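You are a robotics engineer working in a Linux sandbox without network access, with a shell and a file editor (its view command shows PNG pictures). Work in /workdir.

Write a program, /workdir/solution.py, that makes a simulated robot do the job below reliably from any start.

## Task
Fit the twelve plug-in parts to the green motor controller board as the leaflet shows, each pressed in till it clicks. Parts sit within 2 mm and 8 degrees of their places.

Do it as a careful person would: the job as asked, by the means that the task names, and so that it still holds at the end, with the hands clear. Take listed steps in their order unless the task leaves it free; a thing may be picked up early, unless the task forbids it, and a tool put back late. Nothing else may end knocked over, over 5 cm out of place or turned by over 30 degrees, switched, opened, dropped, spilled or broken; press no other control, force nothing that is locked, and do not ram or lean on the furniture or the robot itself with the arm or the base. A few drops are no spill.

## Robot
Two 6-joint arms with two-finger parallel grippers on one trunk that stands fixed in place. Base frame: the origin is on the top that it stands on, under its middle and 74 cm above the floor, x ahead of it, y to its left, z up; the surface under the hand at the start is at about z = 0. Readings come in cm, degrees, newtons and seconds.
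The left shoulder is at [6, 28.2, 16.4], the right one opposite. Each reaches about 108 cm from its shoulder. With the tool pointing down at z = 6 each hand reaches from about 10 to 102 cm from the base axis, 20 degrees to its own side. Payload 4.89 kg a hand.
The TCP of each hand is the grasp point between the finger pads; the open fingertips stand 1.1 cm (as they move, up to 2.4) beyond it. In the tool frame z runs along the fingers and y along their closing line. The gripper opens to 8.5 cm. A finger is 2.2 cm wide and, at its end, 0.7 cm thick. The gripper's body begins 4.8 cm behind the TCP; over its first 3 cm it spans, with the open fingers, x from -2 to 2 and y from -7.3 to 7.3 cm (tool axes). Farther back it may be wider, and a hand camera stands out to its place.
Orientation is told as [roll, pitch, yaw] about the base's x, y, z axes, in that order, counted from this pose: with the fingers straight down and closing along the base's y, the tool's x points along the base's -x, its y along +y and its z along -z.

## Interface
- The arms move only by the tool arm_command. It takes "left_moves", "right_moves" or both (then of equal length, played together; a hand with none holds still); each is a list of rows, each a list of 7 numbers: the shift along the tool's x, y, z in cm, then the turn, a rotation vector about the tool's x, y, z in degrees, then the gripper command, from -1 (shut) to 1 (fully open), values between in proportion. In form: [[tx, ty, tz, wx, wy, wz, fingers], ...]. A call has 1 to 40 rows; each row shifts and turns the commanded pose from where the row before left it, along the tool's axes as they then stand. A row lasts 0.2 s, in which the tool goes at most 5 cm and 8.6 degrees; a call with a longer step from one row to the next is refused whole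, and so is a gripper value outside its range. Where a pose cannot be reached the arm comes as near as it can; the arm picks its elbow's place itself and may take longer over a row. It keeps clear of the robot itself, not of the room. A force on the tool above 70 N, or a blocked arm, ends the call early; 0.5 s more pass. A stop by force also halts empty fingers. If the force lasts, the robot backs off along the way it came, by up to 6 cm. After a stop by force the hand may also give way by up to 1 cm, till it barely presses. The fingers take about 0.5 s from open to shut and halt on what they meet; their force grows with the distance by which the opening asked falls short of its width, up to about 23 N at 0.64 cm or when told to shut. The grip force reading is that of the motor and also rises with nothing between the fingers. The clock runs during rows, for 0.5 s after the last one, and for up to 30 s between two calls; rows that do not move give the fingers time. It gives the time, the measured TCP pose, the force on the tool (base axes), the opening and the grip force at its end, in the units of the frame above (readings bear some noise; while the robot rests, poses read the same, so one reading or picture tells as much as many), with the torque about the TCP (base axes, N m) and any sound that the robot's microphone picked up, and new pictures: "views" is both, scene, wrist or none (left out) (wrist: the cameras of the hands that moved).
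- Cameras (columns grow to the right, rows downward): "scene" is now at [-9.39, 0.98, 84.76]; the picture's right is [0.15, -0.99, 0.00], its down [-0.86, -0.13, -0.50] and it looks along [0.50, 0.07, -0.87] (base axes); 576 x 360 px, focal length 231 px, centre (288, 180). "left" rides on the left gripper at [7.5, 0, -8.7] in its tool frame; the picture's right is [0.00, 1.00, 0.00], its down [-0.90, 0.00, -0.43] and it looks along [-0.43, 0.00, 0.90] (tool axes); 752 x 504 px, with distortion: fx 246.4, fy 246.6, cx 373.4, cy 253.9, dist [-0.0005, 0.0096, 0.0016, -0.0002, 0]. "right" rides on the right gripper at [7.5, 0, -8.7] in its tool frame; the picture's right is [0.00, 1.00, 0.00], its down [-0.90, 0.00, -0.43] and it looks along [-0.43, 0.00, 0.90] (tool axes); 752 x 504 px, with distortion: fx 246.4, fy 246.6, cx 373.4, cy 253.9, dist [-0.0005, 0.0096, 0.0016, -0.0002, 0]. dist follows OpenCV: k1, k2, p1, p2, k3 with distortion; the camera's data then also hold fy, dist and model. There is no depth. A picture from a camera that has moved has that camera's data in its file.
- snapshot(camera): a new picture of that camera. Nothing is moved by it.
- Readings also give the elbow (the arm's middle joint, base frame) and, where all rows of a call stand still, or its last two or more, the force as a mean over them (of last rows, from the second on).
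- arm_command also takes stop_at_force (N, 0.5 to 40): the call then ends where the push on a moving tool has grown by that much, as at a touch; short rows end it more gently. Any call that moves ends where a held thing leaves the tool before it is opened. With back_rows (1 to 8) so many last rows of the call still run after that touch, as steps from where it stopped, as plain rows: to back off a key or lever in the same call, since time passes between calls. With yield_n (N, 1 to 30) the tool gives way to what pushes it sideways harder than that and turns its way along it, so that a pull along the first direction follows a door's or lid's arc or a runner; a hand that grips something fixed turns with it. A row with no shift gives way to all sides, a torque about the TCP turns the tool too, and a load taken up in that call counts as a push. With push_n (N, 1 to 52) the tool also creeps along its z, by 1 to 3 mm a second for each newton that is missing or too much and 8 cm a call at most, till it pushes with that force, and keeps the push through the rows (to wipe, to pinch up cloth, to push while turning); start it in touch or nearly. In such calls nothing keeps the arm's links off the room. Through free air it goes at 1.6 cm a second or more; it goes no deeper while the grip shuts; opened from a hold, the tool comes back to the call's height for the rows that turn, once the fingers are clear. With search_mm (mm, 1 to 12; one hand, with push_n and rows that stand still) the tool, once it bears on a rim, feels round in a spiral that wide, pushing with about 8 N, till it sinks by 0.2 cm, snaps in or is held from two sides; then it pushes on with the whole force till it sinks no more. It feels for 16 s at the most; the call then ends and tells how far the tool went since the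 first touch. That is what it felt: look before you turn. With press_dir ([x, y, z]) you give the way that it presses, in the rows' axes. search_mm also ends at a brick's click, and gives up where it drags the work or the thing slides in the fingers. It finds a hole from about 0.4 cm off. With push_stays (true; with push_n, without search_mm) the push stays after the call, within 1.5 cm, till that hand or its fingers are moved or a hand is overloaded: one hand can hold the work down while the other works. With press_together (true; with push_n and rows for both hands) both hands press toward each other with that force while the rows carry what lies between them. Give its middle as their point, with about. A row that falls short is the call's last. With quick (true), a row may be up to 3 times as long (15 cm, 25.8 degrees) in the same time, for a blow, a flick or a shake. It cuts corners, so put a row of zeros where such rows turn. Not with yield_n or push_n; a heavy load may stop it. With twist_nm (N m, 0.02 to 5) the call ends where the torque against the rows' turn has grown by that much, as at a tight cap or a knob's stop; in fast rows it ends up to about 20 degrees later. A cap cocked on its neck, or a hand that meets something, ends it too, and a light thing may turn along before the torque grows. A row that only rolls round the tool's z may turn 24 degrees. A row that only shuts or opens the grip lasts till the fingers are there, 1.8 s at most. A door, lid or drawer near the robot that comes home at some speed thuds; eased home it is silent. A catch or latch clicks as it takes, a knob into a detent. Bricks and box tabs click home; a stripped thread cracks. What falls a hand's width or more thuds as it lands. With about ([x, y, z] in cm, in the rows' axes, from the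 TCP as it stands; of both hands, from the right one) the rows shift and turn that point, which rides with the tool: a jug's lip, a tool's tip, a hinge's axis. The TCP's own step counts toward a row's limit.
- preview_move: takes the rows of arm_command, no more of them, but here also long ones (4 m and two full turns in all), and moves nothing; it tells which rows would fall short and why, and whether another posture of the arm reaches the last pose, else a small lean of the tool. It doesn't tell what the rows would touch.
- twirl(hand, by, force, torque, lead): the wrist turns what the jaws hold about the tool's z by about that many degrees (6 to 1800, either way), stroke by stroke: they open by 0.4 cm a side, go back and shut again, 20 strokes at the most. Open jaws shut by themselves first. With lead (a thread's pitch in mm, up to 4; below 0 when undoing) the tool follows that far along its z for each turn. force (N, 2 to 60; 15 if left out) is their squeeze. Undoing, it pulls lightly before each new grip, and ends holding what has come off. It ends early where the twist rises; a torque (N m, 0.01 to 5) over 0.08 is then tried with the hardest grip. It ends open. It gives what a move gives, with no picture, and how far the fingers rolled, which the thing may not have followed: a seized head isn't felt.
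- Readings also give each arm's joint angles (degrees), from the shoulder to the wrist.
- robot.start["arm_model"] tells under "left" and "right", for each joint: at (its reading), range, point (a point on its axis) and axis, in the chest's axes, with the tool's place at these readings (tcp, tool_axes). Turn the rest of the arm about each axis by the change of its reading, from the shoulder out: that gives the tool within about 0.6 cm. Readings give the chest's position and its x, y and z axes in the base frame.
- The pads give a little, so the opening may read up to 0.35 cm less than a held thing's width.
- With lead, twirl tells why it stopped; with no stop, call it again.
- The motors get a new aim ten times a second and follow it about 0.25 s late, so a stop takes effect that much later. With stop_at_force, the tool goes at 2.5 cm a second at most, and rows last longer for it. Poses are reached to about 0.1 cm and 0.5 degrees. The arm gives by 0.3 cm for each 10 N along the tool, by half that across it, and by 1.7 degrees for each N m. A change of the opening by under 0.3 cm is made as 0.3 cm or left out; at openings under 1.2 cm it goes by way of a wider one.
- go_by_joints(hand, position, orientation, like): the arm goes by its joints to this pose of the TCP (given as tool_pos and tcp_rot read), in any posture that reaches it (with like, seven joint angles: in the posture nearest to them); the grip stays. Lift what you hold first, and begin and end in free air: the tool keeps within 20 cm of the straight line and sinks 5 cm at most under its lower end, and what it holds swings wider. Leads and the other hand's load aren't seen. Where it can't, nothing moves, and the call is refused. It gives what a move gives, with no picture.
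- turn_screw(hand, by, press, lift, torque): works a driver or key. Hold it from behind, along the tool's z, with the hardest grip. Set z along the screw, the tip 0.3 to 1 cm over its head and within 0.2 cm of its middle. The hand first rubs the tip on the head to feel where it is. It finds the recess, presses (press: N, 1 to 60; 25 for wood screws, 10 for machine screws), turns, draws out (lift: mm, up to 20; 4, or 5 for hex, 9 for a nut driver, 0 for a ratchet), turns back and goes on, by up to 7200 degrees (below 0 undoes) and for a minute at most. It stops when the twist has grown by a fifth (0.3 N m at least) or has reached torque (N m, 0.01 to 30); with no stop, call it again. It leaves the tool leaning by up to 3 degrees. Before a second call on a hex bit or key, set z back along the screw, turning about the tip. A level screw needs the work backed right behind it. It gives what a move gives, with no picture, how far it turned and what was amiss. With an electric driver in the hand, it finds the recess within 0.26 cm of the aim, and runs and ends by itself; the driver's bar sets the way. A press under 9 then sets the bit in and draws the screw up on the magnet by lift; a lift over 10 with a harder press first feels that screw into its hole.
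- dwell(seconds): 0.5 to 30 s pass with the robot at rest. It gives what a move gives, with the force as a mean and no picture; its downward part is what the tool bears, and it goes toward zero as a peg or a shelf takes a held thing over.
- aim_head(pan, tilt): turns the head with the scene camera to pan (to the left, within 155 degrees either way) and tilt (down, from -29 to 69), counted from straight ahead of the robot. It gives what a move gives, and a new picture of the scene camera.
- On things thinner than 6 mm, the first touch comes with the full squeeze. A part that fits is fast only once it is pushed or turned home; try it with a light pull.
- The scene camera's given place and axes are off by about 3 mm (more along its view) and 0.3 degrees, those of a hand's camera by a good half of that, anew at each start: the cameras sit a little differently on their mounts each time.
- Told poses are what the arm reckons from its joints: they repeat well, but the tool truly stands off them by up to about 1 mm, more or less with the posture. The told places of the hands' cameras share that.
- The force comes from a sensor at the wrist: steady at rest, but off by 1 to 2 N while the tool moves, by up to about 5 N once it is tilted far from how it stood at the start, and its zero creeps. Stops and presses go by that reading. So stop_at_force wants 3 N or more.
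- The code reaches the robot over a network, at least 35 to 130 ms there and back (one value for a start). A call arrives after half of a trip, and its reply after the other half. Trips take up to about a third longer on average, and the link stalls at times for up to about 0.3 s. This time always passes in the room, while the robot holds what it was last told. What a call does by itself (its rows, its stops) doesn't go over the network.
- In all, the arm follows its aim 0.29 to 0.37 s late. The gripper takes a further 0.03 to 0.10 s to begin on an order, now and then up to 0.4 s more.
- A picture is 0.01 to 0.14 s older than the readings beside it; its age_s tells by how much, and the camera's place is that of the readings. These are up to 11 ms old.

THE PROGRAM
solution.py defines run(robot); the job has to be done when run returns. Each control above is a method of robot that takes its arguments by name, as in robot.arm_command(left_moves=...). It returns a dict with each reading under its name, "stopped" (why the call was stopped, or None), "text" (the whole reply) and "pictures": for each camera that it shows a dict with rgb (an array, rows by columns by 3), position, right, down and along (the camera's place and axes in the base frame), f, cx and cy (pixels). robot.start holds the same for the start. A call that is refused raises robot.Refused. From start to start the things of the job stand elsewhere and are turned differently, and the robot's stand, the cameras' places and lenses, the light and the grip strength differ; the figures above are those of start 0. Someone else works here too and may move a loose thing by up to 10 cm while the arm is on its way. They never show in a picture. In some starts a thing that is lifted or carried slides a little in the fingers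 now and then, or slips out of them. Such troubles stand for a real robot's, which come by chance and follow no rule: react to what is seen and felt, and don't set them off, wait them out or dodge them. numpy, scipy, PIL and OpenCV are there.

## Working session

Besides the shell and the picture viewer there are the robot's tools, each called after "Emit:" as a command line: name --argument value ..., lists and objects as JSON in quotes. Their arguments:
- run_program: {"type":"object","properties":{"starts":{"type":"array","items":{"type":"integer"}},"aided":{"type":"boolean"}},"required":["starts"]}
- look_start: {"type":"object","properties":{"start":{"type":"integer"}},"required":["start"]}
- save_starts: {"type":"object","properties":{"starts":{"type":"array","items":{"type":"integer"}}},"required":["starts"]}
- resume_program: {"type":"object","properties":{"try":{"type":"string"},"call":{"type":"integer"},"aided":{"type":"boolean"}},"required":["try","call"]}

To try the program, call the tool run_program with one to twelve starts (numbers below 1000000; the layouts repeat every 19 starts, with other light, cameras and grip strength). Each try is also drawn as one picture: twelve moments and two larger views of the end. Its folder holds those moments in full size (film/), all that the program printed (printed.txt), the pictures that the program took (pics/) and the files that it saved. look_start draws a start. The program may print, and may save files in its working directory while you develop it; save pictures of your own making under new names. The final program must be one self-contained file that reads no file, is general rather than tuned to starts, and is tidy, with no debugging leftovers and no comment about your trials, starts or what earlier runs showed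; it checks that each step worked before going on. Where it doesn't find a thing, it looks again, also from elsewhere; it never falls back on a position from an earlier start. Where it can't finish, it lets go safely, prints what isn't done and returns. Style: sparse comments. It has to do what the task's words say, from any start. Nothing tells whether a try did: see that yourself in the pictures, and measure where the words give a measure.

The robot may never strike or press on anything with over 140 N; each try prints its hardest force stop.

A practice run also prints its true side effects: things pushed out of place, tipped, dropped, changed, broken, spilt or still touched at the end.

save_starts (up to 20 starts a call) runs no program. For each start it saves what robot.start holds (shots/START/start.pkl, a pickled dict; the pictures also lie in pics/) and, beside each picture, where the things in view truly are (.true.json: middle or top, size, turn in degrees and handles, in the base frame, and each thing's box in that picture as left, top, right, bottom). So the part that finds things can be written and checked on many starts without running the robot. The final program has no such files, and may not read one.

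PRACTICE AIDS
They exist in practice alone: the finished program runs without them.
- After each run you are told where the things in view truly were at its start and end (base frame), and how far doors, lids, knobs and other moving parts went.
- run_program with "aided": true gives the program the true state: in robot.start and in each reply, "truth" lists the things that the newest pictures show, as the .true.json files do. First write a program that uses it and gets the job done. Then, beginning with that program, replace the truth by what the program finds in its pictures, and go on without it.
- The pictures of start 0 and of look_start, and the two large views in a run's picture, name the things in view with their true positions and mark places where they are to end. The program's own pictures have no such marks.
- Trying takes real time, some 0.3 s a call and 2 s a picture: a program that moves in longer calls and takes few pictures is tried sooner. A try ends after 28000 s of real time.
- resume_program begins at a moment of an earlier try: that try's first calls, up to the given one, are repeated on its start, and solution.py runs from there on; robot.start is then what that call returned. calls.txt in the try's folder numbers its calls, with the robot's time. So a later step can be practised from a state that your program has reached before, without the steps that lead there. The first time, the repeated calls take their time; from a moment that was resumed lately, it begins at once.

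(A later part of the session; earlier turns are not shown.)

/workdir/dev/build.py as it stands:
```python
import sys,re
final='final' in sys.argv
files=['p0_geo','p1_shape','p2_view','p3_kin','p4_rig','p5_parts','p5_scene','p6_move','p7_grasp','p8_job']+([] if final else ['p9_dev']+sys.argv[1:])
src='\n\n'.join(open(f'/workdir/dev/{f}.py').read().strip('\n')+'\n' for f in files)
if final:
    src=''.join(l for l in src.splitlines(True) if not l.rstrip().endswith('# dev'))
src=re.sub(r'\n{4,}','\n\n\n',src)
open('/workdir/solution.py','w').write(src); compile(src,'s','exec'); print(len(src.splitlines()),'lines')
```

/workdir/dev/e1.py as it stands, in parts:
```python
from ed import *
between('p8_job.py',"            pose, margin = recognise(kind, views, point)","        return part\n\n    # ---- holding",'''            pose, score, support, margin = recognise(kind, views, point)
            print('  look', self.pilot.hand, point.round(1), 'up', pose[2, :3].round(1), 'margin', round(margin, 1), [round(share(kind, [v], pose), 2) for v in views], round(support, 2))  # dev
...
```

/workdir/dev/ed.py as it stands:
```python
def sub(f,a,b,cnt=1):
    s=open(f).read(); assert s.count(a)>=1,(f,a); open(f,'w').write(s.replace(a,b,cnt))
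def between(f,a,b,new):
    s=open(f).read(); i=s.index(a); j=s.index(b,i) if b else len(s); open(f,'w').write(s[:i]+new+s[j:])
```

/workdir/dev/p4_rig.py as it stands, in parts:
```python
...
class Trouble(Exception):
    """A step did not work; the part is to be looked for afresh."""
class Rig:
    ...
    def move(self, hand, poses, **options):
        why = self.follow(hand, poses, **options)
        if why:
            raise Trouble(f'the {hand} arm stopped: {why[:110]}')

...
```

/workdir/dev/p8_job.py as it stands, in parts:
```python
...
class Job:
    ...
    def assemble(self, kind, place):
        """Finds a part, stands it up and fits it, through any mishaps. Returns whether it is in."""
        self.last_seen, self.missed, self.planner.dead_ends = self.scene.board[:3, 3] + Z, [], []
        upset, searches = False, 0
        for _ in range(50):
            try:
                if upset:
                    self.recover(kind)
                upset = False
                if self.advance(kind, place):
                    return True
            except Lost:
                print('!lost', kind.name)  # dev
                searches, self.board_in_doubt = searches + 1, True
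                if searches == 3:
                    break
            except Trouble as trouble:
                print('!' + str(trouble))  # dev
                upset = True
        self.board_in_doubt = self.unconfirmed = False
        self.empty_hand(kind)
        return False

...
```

View /workdir/pics/a.png

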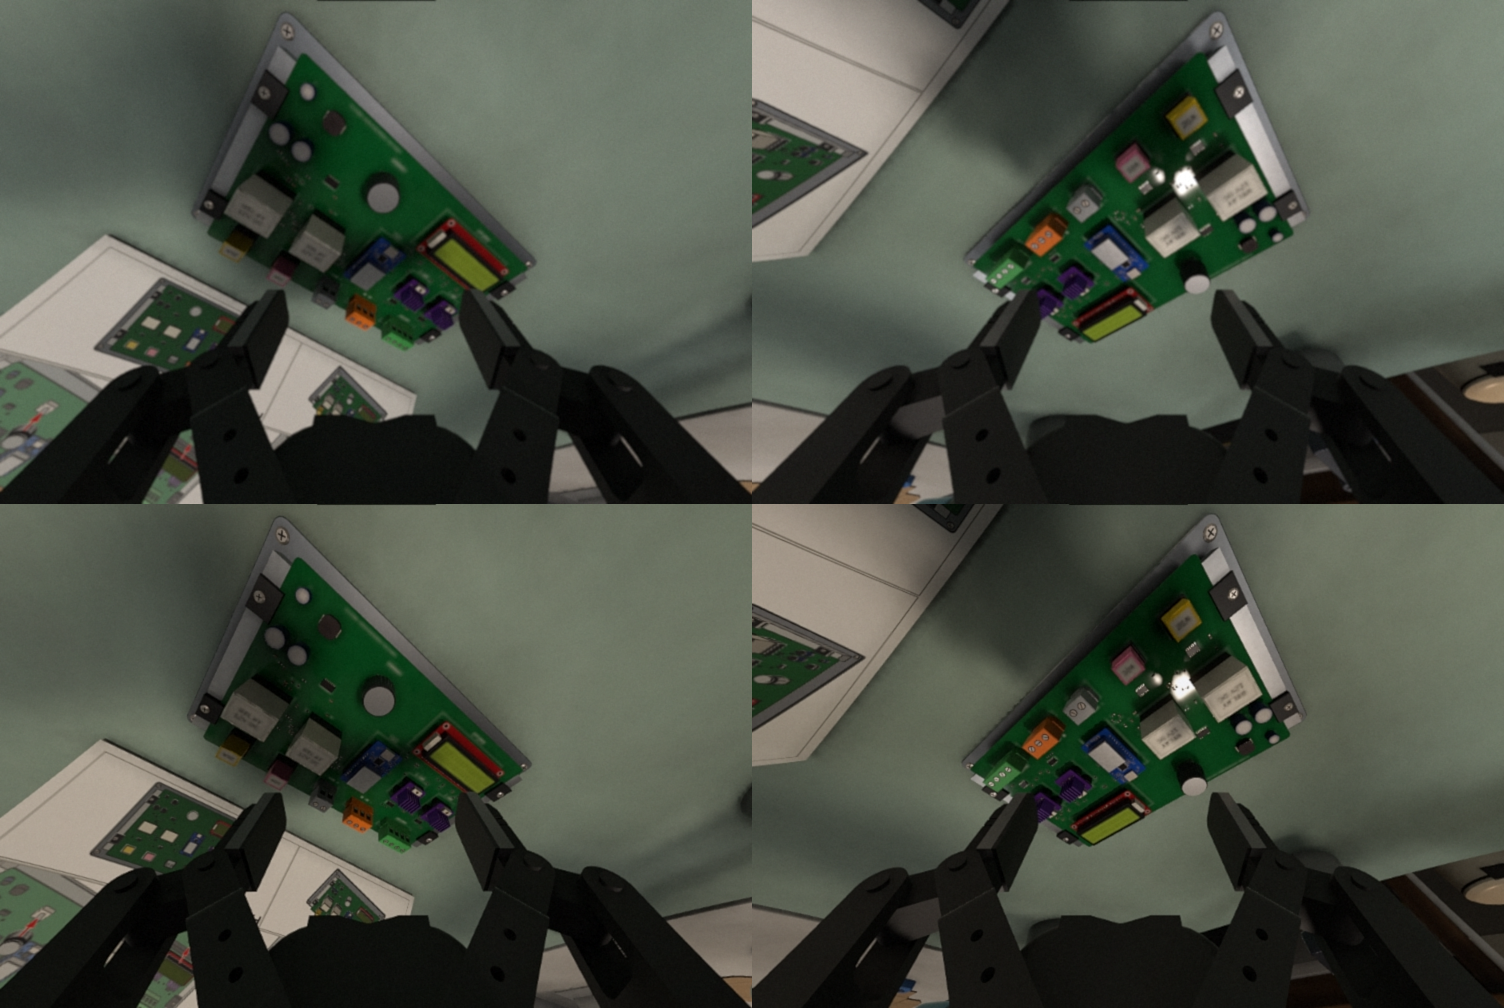

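```bash
cd /workdir/dev; python - <<'E'
from ed import *
sub('p8_job.py', """                print('!' + str(trouble))  # dev
""", """                print(f'Starting over with the {kind.name}, as {trouble}.')
""")
sub('p4_rig.py', "raise Trouble(f'the {hand} arm stopped: {why[:110]}')", "raise Trouble(f'the {hand} arm halted ({why.split(\";\")[0]})')", 2)
E
grep -n "halted" p*.py; python build.py final; python lint.py | grep "unused\|^line"; cd ..; python -c "import solution"; sed -n '/^    def assemble/,$p' solution.py; grep -n "Trouble(" solution.py | cut -c1-150; rm -rf runs/01* runs/020* runs/023*; df -h /workdir | tail -1
```

```text
p4_rig.py:77:            raise Trouble(f'the {hand} arm halted ({why.split(";")[0]})')
p4_rig.py:99:            raise Trouble(f'the {hand} arm halted ({why.split(";")[0]})')
1943 lines
    def assemble(self, kind, place):
        """Finds a part, stands it up and fits it, through any mishaps. Returns whether it is in."""
        self.last_seen, self.missed, self.planner.dead_ends = self.scene.board[:3, 3] + Z, [], []
        upset, searches = False, 0
        for _ in range(50):
            try:
                if upset:
                    self.recover(kind)
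                upset = False
                if self.advance(kind, place):
                    return True
            except Lost:
                searches, self.board_in_doubt = searches + 1, True
                if searches == 3:
                    break
            except Trouble as trouble:
                print(f'Starting over with the {kind.name}, as {trouble}.')
                upset = True
        self.board_in_doubt = self.unconfirmed = False
        self.empty_hand(kind)
        return False

    def empty_hand(self, kind):
        with contextlib.suppress(Trouble):
            self.recover(kind)
        if self.grip is not None:
            with contextlib.suppress(Trouble):
                self.rig.feel(self.grip.hand, (0, 0, -self.rig.aim[self.grip.hand][2, 3]), 4, 0.15)
                self.let_go()


def run(robot):
    job = Job(robot)
    for _ in range(3):
        try:
            job.survey()
            break
        except Trouble as trouble:
            print(f'While surveying the table, {trouble}.')
    else:
        print('Nothing is fitted.')
        return
    left = []
    for kind, x, y in job.plan:
        if not job.assemble(kind, np.array([x, y, kind.seat])):
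            left.append(kind.name)
    with contextlib.suppress(Trouble):
        job.pilot.park(job.pilot.hand)
    print('Not fitted: ' + ', '.join(left) if left else 'All twelve parts are fitted.')
532:class Trouble(Exception):
602:            raise Trouble(f'the {hand} arm halted ({why.split(";")[0]})')
624:            raise Trouble(f'the {hand} arm halted ({why.split(";")[0]})')
1268:        raise Trouble('found no place to look from')
1533:            raise Trouble('the board was not found')
1552:            raise Trouble('the board cannot be looked at')
1570:            raise Trouble('the board was not made out')
1662:            raise Trouble(f'the {kind.name} has moved')
1684:                raise Trouble('the fingers met something on the way down')
1695:            raise Trouble(f'the {kind.name} is not in the fingers as it should be')
1747:        raise Trouble(f'found no place to put the {kind.name} down')
1802:            raise Trouble(f'no way to take the {kind.name}')
1809:            raise Trouble(f'the {kind.name} did not come away')
1836:            raise Trouble(f'no way to bring the {kind.name} to its socket')
1845:                    raise Trouble(f'the {kind.name} has slid too far in the fingers')
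1857:        raise Trouble(f'the {kind.name} did not go in')
/dev/vda        252G  6.5G   75G   8% /
```

Emit:
run_program --starts '[62,63,64,65,66,67,68,69,70,71]'

```text
start 62: the program ran to its end; ended at 1857 s after 1180 calls; force stops 0; side effects: none; picture: runs/025_start62/film.png
truly, at the start (base frame, cm): green terminal block middle [22.4, -18.6, 0.7], turned 141.0 degrees; orange terminal block middle [56.3, 27.0, 0.7], turned 28.0 degrees; grey terminal block middle [26.0, 0.9, 0.7], turned -6.0 degrees; pink fuse middle [51.0, 9.2, 0.7], turned 85.0 degrees; yellow fuse middle [50.4, -17.0, 0.7], turned -67.0 degrees; white relay middle [26.3, -7.1, 1.1], turned -61.0 degrees; white relay middle [50.7, -12.1, 1.1], turned -25.0 degrees; purple motor driver middle [38.5, -42.0, 1.1], turned -58.0 degrees; purple motor driver middle [41.0, 12.4, 1.1], turned 14.0 degrees; blue processor module middle [37.9, -27.0, 0.8], turned -133.0 degrees; red display module middle [17.0, -0.5, 0.9], turned 112.0 degrees; black knob middle [50.3, -30.9, 0.9], turned 37.0 degrees; leaflet middle [64.6, -8.4, 13.3], turned -89.0 degrees; orange grip cover middle [47.8, -72.0, 1.0], turned -93.0 degrees
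truly, at the end (base frame, cm): green terminal block middle [43.4, 2.8, 3.5], turned -90.0 degrees; orange terminal block middle [43.4, -2.0, 3.5], turned -91.0 degrees; grey terminal block middle [43.4, -6.0, 3.5], turned -90.0 degrees; pink fuse middle [43.4, -10.2, 3.5], turned 90.0 degrees; yellow fuse middle [43.4, -14.0, 3.5], turned 90.0 degrees; white relay middle [38.6, -14.0, 4.1], turned -90.0 degrees; white relay middle [38.6, -9.6, 4.1], turned 90.0 degrees; purple motor driver middle [38.6, 4.0, 3.5], turned -90.0 degrees; purple motor driver middle [38.6, 0.0, 3.5], turned -90.0 degrees; blue processor module middle [38.4, -4.6, 3.2], turned -90.0 degrees; red display module middle [33.2, 0.6, 3.3], turned -90.0 degrees; black knob middle [33.0, -8.4, 3.9], turned 47.0 degrees; teal lithium cell middle [28.8, -70.8, 1.3], turned -90.0 degrees; teal lithium cell middle [28.8, -75.2, 1.3], turned -90.0 degrees; cream cell rest middle [28.8, -73.0, 0.5], turned -90.0 degrees
All twelve parts are fitted.

start 63: the program ran to its end; ended at 2081 s after 1221 calls; force stops 0; side effects: none; picture: runs/025_start63/film.png
truly, at the start (base frame, cm): green terminal block middle [24.3, -7.0, 0.7], turned -41.0 degrees; orange terminal block middle [43.3, 20.2, 0.7], turned -21.0 degrees; grey terminal block middle [28.7, 19.0, 0.7], turned 147.0 degrees; pink fuse middle [51.1, 12.1, 0.7], turned -55.0 degrees; yellow fuse middle [44.3, -24.3, 0.7], turned 172.0 degrees; white relay middle [43.8, 32.8, 1.1], turned 109.0 degrees; white relay middle [38.2, -25.9, 1.1], turned -49.0 degrees; purple motor driver middle [17.2, -19.5, 1.1], turned -15.0 degrees; purple motor driver middle [49.6, 19.7, 1.1], turned -58.0 degrees; blue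 processor module middle [49.3, -11.8, 0.8], turned -91.0 degrees; red display module middle [24.6, 11.0, 0.9], turned 78.0 degrees; black knob middle [30.0, -19.7, 0.9], turned 148.0 degrees; leaflet middle [64.5, -3.3, 13.3], turned -92.0 degrees; orange grip cover middle [47.8, -67.0, 1.0], turned -93.0 degrees
truly, at the end (base frame, cm): green terminal block middle [43.4, 7.8, 3.5], turned -90.0 degrees; orange terminal block middle [43.4, 3.0, 3.5], turned -90.0 degrees; grey terminal block middle [43.4, -1.0, 3.5], turned -90.0 degrees; pink fuse middle [43.4, -5.2, 3.5], turned -90.0 degrees; yellow fuse middle [43.4, -9.0, 3.5], turned 90.0 degrees; white relay middle [38.6, -9.0, 4.1], turned 90.0 degrees; white relay middle [38.6, -4.6, 4.1], turned -90.0 degrees; purple motor driver middle [38.6, 9.0, 3.5], turned -90.0 degrees; purple motor driver middle [38.6, 5.0, 3.5], turned -90.0 degrees; blue processor module middle [38.4, 0.4, 3.2], turned -90.0 degrees; red display module middle [33.2, 5.6, 3.3], turned -89.0 degrees; black knob middle [33.0, -3.4, 3.9], turned 136.0 degrees; teal lithium cell middle [28.8, -65.8, 1.3], turned -90.0 degrees; teal lithium cell middle [28.8, -70.2, 1.3], turned -90.0 degrees; cream cell rest middle [28.8, -68.0, 0.5], turned -90.0 degrees; orange grip cover middle [47.8, -67.0, 1.0], turned -93.0 degrees
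Starting over with the orange terminal block, as the left arm halted (stopped in row 25 (left hand): the held thing left the tool).
Starting over with the orange terminal block, as the left arm halted (stopped in row 5 (left hand): the held thing left the tool).
All twelve parts are fitted.

start 64: the program ran to its end; ended at 1865 s after 1154 calls; force stops 0; side effects: none; picture: runs/025_start64/film.png
truly, at the start (base frame, cm): green terminal block middle [48.2, -1.8, 0.7], turned -177.0 degrees; orange terminal block middle [22.4, 10.3, 0.7], turned 85.0 degrees; yellow fuse middle [37.3, -36.9, 0.7], turned 158.0 degrees; white relay middle [18.8, 15.3, 1.1], turned -9.0 degrees; white relay middle [58.4, -23.1, 1.1], turned 104.0 degrees; purple motor driver middle [18.7, -26.2, 1.1], turned -7.0 degrees; purple motor driver middle [35.0, 32.5, 1.1], turned -145.0 degrees; blue processor module middle [47.5, -20.8, 0.8], turned 177.0 degrees; red display module middle [18.8, 36.3, 0.9], turned 85.0 degrees; black knob middle [37.9, -24.1, 0.9], turned 133.0 degrees; leaflet middle [64.0, 5.5, 13.3], turned -90.0 degrees
truly, at the end (base frame, cm): green terminal block middle [43.4, 7.8, 3.5], turned -90.0 degrees; orange terminal block middle [43.4, 3.0, 3.5], turned -90.0 degrees; grey terminal block middle [43.4, -1.0, 3.5], turned -90.0 degrees; pink fuse middle [43.4, -5.2, 3.5], turned -90.0 degrees; yellow fuse middle [43.4, -9.0, 3.5], turned 90.0 degrees; white relay middle [38.6, -4.6, 4.1], turned 90.0 degrees; white relay middle [38.6, -9.0, 4.1], turned 90.0 degrees; purple motor driver middle [38.6, 9.0, 3.5], turned -91.0 degrees; purple motor driver middle [38.6, 5.0, 3.5], turned -90.0 degrees; blue processor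 module middle [38.4, 0.4, 3.2], turned -90.0 degrees; red display module middle [33.2, 5.6, 3.3], turned -90.0 degrees; black knob middle [33.0, -3.4, 3.9], turned 134.0 degrees
All twelve parts are fitted.

start 65: the program ran to its end; ended at 2017 s after 1146 calls; force stops 0; side effects: none; picture: runs/025_start65/film.png
truly, at the start (base frame, cm): green terminal block middle [22.5, -38.5, 0.7], turned 162.0 degrees; orange terminal block middle [9.4, 16.0, 0.7], turned -77.0 degrees; grey terminal block middle [40.8, -6.0, 0.7], turned 105.0 degrees; pink fuse middle [12.2, 5.5, 0.7], turned -2.0 degrees; white relay middle [3.3, 27.5, 1.1], turned -139.0 degrees; white relay middle [11.3, -4.2, 1.1], turned 43.0 degrees; purple motor driver middle [30.1, -25.7, 1.1], turned 87.0 degrees; purple motor driver middle [29.1, 27.3, 1.1], turned 76.0 degrees; blue processor module middle [28.6, -40.3, 0.8], turned -38.0 degrees; red display module middle [42.4, 25.7, 0.9], turned 22.0 degrees; black knob middle [16.5, 17.9, 0.9], turned -102.0 degrees; leaflet middle [55.0, -2.6, 13.3], turned -90.0 degrees; orange grip cover middle [37.8, -67.0, 1.0], turned -93.0 degrees; green main board middle [37.8, -78.0, 0.4], turned -86.0 degrees; teal lithium cell middle [18.8, -65.8, 1.3], turned -90.0 degrees; cream cell rest middle [18.8, -68.0, 0.5], turned -90.0 degrees
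truly, at the end (base frame, cm): green terminal block middle [33.4, 7.8, 3.5], turned -90.0 degrees; orange terminal block middle [33.4, 3.0, 3.5], turned -90.0 degrees; grey terminal block middle [33.4, -1.0, 3.5], turned -90.0 degrees; pink fuse middle [33.4, -5.2, 3.5], turned 90.0 degrees; yellow fuse middle [33.4, -9.0, 3.5], turned 90.0 degrees; white relay middle [28.6, -9.0, 4.1], turned 90.0 degrees; white relay middle [28.6, -4.6, 4.1], turned 90.0 degrees; purple motor driver middle [28.6, 5.0, 3.5], turned -90.0 degrees; purple motor driver middle [28.6, 9.0, 3.5], turned -90.0 degrees; blue processor module middle [28.4, 0.4, 3.2], turned -90.0 degrees; red display module middle [23.2, 5.6, 3.3], turned -90.0 degrees; black knob middle [23.0, -3.4, 3.9], turned -90.0 degrees; orange grip cover middle [37.8, -67.0, 1.0], turned -93.0 degrees; teal lithium cell middle [18.8, -65.8, 1.3], turned -90.0 degrees; teal lithium cell middle [18.8, -70.2, 1.3], turned -90.0 degrees; cream cell rest middle [18.8, -68.0, 0.5], turned -90.0 degrees
All twelve parts are fitted.

start 66: the program ran to its end; ended at 1851 s after 1142 calls; force stops 0; side effects: none; picture: runs/025_start66/film.png
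truly, at the start (base frame, cm): green terminal block middle [44.5, 9.4, 0.7], turned 25.0 degrees; orange terminal block middle [21.2, 11.1, 0.7], turned -51.0 degrees; grey terminal block middle [42.7, -5.3, 0.7], turned -161.0 degrees; yellow fuse middle [44.4, -29.5, 0.7], turned -72.0 degrees; white relay middle [37.5, 29.6, 1.1], turned 167.0 degrees; white relay middle [41.9, -19.5, 1.1], turned 17.0 degrees; purple motor driver middle [15.7, -13.3, 1.1], turned 133.0 degrees; purple motor driver middle [40.7, 34.7, 1.1], turned -168.0 degrees; blue processor module middle [30.5, -28.4, 0.8], turned 37.0 degrees; red display module middle [17.9, -4.3, 0.9], turned 76.0 degrees; black knob middle [31.1, -13.6, 0.9], turned 21.0 degrees; leaflet middle [58.1, 14.3, 13.3], turned -91.0 degrees
truly, at the end (base frame, cm): green terminal block middle [38.4, 12.8, 3.5], turned -90.0 degrees; orange terminal block middle [38.4, 8.0, 3.5], turned -90.0 degrees; grey terminal block middle [38.4, 4.0, 3.5], turned -90.0 degrees; pink fuse middle [38.4, -0.2, 3.5], turned 90.0 degrees; yellow fuse middle [38.4, -4.0, 3.5], turned -90.0 degrees; white relay middle [33.6, -4.0, 4.1], turned 90.0 degrees; white relay middle [33.6, 0.4, 4.1], turned 90.0 degrees; purple motor driver middle [33.6, 10.0, 3.5], turned -90.0 degrees; purple motor driver middle [33.6, 14.0, 3.5], turned -90.0 degrees; blue processor module middle [33.4, 5.4, 3.2], turned -89.0 degrees; red display module middle [28.2, 10.6, 3.3], turned -90.0 degrees; black knob middle [28.0, 1.6, 3.9], turned 16.0 degrees; teal lithium cell middle [23.8, -60.8, 1.3], turned -90.0 degrees; teal lithium cell middle [23.8, -65.2, 1.3], turned -90.0 degrees; orange grip cover middle [42.8, -62.0, 1.0], turned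 -93.0 degrees; cream cell rest middle [23.8, -63.0, 0.5], turned -90.0 degrees
Starting over with the green terminal block, as the left arm halted (stopped in row 13 (left hand): the held thing left the tool).
All twelve parts are fitted.

start 67: the program ran to its end; ended at 1946 s after 1138 calls; force stops 0; side effects: none; picture: runs/025_start67/film.png
truly, at the start (base frame, cm): green terminal block middle [39.2, -28.5, 0.7], turned -130.0 degrees; orange terminal block middle [31.8, 22.2, 0.7], turned -143.0 degrees; grey terminal block middle [13.4, 24.8, 0.7], turned 136.0 degrees; pink fuse middle [22.2, 23.1, 0.7], turned -56.0 degrees; yellow fuse middle [16.0, -16.9, 0.7], turned -32.0 degrees; white relay middle [33.4, -14.0, 1.1], turned 44.0 degrees; white relay middle [2.0, -10.8, 1.1], turned 7.0 degrees; purple motor driver middle [33.0, -0.4, 1.1], turned -117.0 degrees; purple motor driver middle [42.6, 35.2, 1.1], turned -28.0 degrees; blue processor module middle [10.0, -18.7, 0.8], turned -114.0 degrees; red display module middle [19.9, 30.4, 0.9], turned 85.0 degrees; black knob middle [30.1, -23.9, 0.9], turned 20.0 degrees; leaflet middle [49.5, 2.6, 13.3], turned -91.0 degrees; orange grip cover middle [32.8, -62.0, 1.0], turned -93.0 degrees; green main board middle [32.8, -73.0, 0.4], turned -86.0 degrees
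truly, at the end (base frame, cm): green terminal block middle [28.4, 12.8, 3.5], turned -90.0 degrees; orange terminal block middle [28.4, 8.0, 3.5], turned -90.0 degrees; grey terminal block middle [28.4, 4.0, 3.5], turned -90.0 degrees; pink fuse middle [28.4, -0.2, 3.5], turned -90.0 degrees; yellow fuse middle [28.4, -4.0, 3.5], turned -90.0 degrees; white relay middle [23.6, -4.0, 4.1], turned 90.0 degrees; white relay middle [23.6, 0.4, 4.1], turned 90.0 degrees; purple motor driver middle [23.6, 10.0, 3.5], turned -90.0 degrees; purple motor driver middle [23.6, 14.0, 3.5], turned -90.0 degrees; blue processor module middle [23.4, 5.4, 3.2], turned -90.0 degrees; red display module middle [18.2, 10.6, 3.3], turned -89.0 degrees; black knob middle [18.0, 1.6, 3.9], turned 28.0 degrees; orange grip cover middle [32.8, -62.0, 1.0], turned -93.0 degrees; green main board middle [32.8, -73.0, 0.4], turned -86.0 degrees; teal lithium cell middle [13.8, -60.8, 1.3], turned -90.0 degrees
Starting over with the motor driver, as the motor driver has moved.
All twelve parts are fitted.

start 68: the program ran to its end; ended at 1971 s after 1204 calls; force stops 0; side effects: none; picture: runs/025_start68/film.png
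truly, at the start (base frame, cm): green terminal block middle [12.4, -7.3, 0.7], turned -141.0 degrees; orange terminal block middle [45.8, 17.5, 0.7], turned -103.0 degrees; grey terminal block middle [37.5, 23.1, 0.7], turned 77.0 degrees; yellow fuse middle [43.7, -8.2, 0.7], turned 174.0 degrees; white relay middle [29.0, 37.5, 1.1], turned -118.0 degrees; white relay middle [27.4, -26.3, 1.1], turned 97.0 degrees; purple motor driver middle [27.5, -17.8, 1.1], turned 109.0 degrees; purple motor driver middle [21.5, 31.3, 1.1], turned 41.0 degrees; blue processor module middle [41.3, -21.7, 0.8], turned 65.0 degrees; red display module middle [38.8, 37.1, 0.9], turned -165.0 degrees; leaflet middle [58.9, 0.0, 13.3], turned -90.0 degrees; orange grip cover middle [42.8, -67.0, 1.0], turned -93.0 degrees; green main board middle [42.8, -78.0, 0.4], turned -86.0 degrees
truly, at the end (base frame, cm): green terminal block middle [38.4, 7.8, 3.5], turned -89.0 degrees; orange terminal block middle [38.4, 3.0, 3.5], turned -90.0 degrees; grey terminal block middle [38.4, -1.0, 3.5], turned -90.0 degrees; pink fuse middle [38.4, -5.2, 3.5], turned -90.0 degrees; yellow fuse middle [38.4, -9.0, 3.5], turned 90.0 degrees; white relay middle [33.6, -4.6, 4.1], turned 90.0 degrees; white relay middle [33.6, -9.0, 4.1], turned -90.0 degrees; purple motor driver middle [33.6, 5.0, 3.5], turned -90.0 degrees; purple motor driver middle [33.6, 9.0, 3.5], turned -90.0 degrees; blue processor module middle [33.4, 0.4, 3.2], turned -90.0 degrees; red display module middle [28.2, 5.6, 3.3], turned -90.0 degrees; black knob middle [28.0, -3.4, 3.9], turned -136.0 degrees
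truly, parts that move: brown mailer right inner wall turns from 90 (shut) to 0 (open) degrees: -0 at the start, -0 to -0 on the way, -0 at the end; brown mailer right wall top turns from 90 (shut) to 0 (open) degrees: -0 at the start, -0 to -0 on the way, -0 at the end; brown mailer right back ear turns from 90 (shut) to 0 (open) degrees: 0 at the start, 0 to 0 on the way, 0 at the end
All twelve parts are fitted.

start 69: the program ran to its end; ended at 1939 s after 1185 calls; force stops 0; side effects: none; picture: runs/025_start69/film.png
truly, at the start (base frame, cm): green terminal block middle [27.9, -33.8, 0.7], turned -7.0 degrees; orange terminal block middle [22.7, 20.5, 0.7], turned 52.0 degrees; grey terminal block middle [27.1, 15.4, 0.7], turned 30.0 degrees; pink fuse middle [35.3, 13.6, 0.7], turned -139.0 degrees; yellow fuse middle [10.4, -22.3, 0.7], turned -78.0 degrees; white relay middle [6.9, 26.3, 1.1], turned 161.0 degrees; white relay middle [12.6, -13.0, 1.1], turned 124.0 degrees; purple motor driver middle [24.4, -29.3, 1.1], turned -97.0 degrees; purple motor driver middle [12.9, 17.9, 1.1], turned 136.0 degrees; blue processor module middle [13.3, -6.2, 0.8], turned -47.0 degrees; red display module middle [42.4, 33.9, 0.9], turned -17.0 degrees; black knob middle [17.2, 0.8, 0.9], turned -46.0 degrees; leaflet middle [52.8, -7.4, 13.3], turned -92.0 degrees; orange grip cover middle [42.8, -72.0, 1.0], turned -93.0 degrees; teal lithium cell middle [23.8, -70.8, 1.3], turned -90.0 degrees
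truly, at the end (base frame, cm): green terminal block middle [38.4, 2.8, 3.5], turned -90.0 degrees; orange terminal block middle [38.4, -2.0, 3.5], turned -90.0 degrees; grey terminal block middle [38.4, -6.0, 3.5], turned -90.0 degrees; pink fuse middle [38.4, -10.2, 3.5], turned 90.0 degrees; yellow fuse middle [38.4, -14.0, 3.5], turned -90.0 degrees; white relay middle [33.6, -14.0, 4.1], turned -90.0 degrees; white relay middle [33.6, -9.6, 4.1], turned 90.0 degrees; purple motor driver middle [33.6, 4.0, 3.5], turned -90.0 degrees; purple motor driver middle [33.6, 0.0, 3.5], turned -90.0 degrees; blue processor module middle [33.4, -4.6, 3.2], turned -90.0 degrees; red display module middle [28.2, 0.6, 3.3], turned -90.0 degrees; black knob middle [28.0, -8.4, 3.9], turned -41.0 degrees; leaflet middle [52.8, -7.4, 13.3], turned -92.0 degrees
truly, parts that move: brown mailer right lid wing turns from 90 (shut) to 0 (open) degrees: 0 at the start, 0 to 0 on the way, 0 at the end; brown mailer right inner wall turns from 90 (shut) to 0 (open) degrees: -0 at the start, -0 to -0 on the way, -0 at the end
Starting over with the orange terminal block, as the right arm halted (stopped in row 7 (right hand): the held thing left the tool).
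All twelve parts are fitted.

start 70: the program ran to its end; ended at 1997 s after 1179 calls; force stops 0; side effects: none; picture: runs/025_start70/film.png
truly, at the start (base frame, cm): green terminal block middle [40.1, -11.7, 0.7], turned 24.0 degrees; orange terminal block middle [41.0, 30.9, 0.7], turned -31.0 degrees; pink fuse middle [26.5, 17.8, 0.7], turned 150.0 degrees; white relay middle [28.9, 39.3, 1.1], turned -176.0 degrees; white relay middle [27.4, -35.1, 1.1], turned 18.0 degrees; purple motor driver middle [10.5, -4.0, 1.1], turned 97.0 degrees; purple motor driver middle [39.3, 20.7, 1.1], turned -88.0 degrees; blue processor module middle [38.2, -37.4, 0.8], turned -102.0 degrees; red display module middle [13.7, 18.5, 0.9], turned 172.0 degrees; black knob middle [11.5, -18.3, 0.9], turned -64.0 degrees; leaflet middle [53.9, 0.0, 13.3], turned -90.0 degrees; orange grip cover middle [37.8, -67.0, 1.0], turned -93.0 degrees
truly, at the end (base frame, cm): green terminal block middle [33.4, 7.8, 3.5], turned -90.0 degrees; orange terminal block middle [33.4, 3.0, 3.5], turned -90.0 degrees; grey terminal block middle [33.4, -1.0, 3.5], turned -90.0 degrees; pink fuse middle [33.4, -5.2, 3.5], turned 90.0 degrees; yellow fuse middle [33.4, -9.0, 3.5], turned -90.0 degrees; white relay middle [28.6, -9.0, 4.1], turned 90.0 degrees; white relay middle [28.6, -4.6, 4.1], turned -90.0 degrees; purple motor driver middle [28.6, 9.0, 3.5], turned -90.0 degrees; purple motor driver middle [28.6, 5.0, 3.5], turned -90.0 degrees; blue processor module middle [28.4, 0.4, 3.2], turned -89.0 degrees; red display module middle [23.2, 5.6, 3.3], turned -90.0 degrees; black knob middle [23.0, -3.4, 3.9], turned -73.0 degrees; orange grip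 cover middle [37.8, -67.0, 1.0], turned -93.0 degrees; teal lithium cell middle [18.8, -65.8, 1.3], turned -90.0 degrees; teal lithium cell middle [18.8, -70.2, 1.3], turned -90.0 degrees; cream cell rest middle [18.8, -68.0, 0.5], turned -90.0 degrees
Starting over with the grey terminal block, as the left arm halted (stopped in row 9 (left hand): the held thing left the tool).
All twelve parts are fitted.

start 71: the program ran to its end; ended at 2326 s after 1480 calls; force stops 0; side effects: none; picture: runs/025_start71/film.png
truly, at the start (base frame, cm): green terminal block middle [20.3, -10.7, 0.7], turned -127.0 degrees; orange terminal block middle [17.7, 8.4, 0.7], turned 16.0 degrees; grey terminal block middle [47.9, 10.1, 0.7], turned 94.0 degrees; pink fuse middle [46.4, 30.0, 0.7], turned 155.0 degrees; yellow fuse middle [48.0, -28.9, 0.7], turned 79.0 degrees; white relay middle [19.9, 33.4, 1.1], turned -58.0 degrees; white relay middle [30.0, -32.9, 1.1], turned 109.0 degrees; purple motor driver middle [50.3, 15.5, 1.1], turned -168.0 degrees; purple motor driver middle [47.5, 21.0, 1.1], turned 83.0 degrees; blue processor module middle [20.6, 2.7, 0.8], turned -16.0 degrees; red display module middle [17.0, 23.8, 0.9], turned 30.0 degrees; black knob middle [46.1, -21.8, 0.9], turned -163.0 degrees; leaflet middle [63.8, -4.2, 13.3], turned -89.0 degrees
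truly, at the end (base frame, cm): green terminal block middle [43.4, 7.8, 3.5], turned -90.0 degrees; orange terminal block middle [43.4, 3.0, 3.5], turned -90.0 degrees; grey terminal block middle [43.4, -1.0, 3.5], turned -90.0 degrees; pink fuse middle [43.4, -5.2, 3.5], turned 90.0 degrees; yellow fuse middle [43.4, -9.0, 3.5], turned -90.0 degrees; white relay middle [38.6, -9.0, 4.1], turned -90.0 degrees; white relay middle [38.6, -4.6, 4.1], turned -90.0 degrees; purple motor driver middle [38.6, 9.0, 3.5], turned -90.0 degrees; purple motor driver middle [38.6, 5.0, 3.5], turned -90.0 degrees; blue processor module middle [38.4, 0.4, 3.2], turned -90.0 degrees; red display module middle [33.2, 5.6, 3.3], turned -89.0 degrees; black knob middle [33.0, -3.4, 3.9], turned -160.0 degrees
Starting over with the green terminal block, as the left arm halted (stopped in row 6 (left hand): the held thing left the tool).
Starting over with the pink fuse, as the left arm halted (stopped in row 20 (left hand): the held thing left the tool).
All twelve parts are fitted.
```

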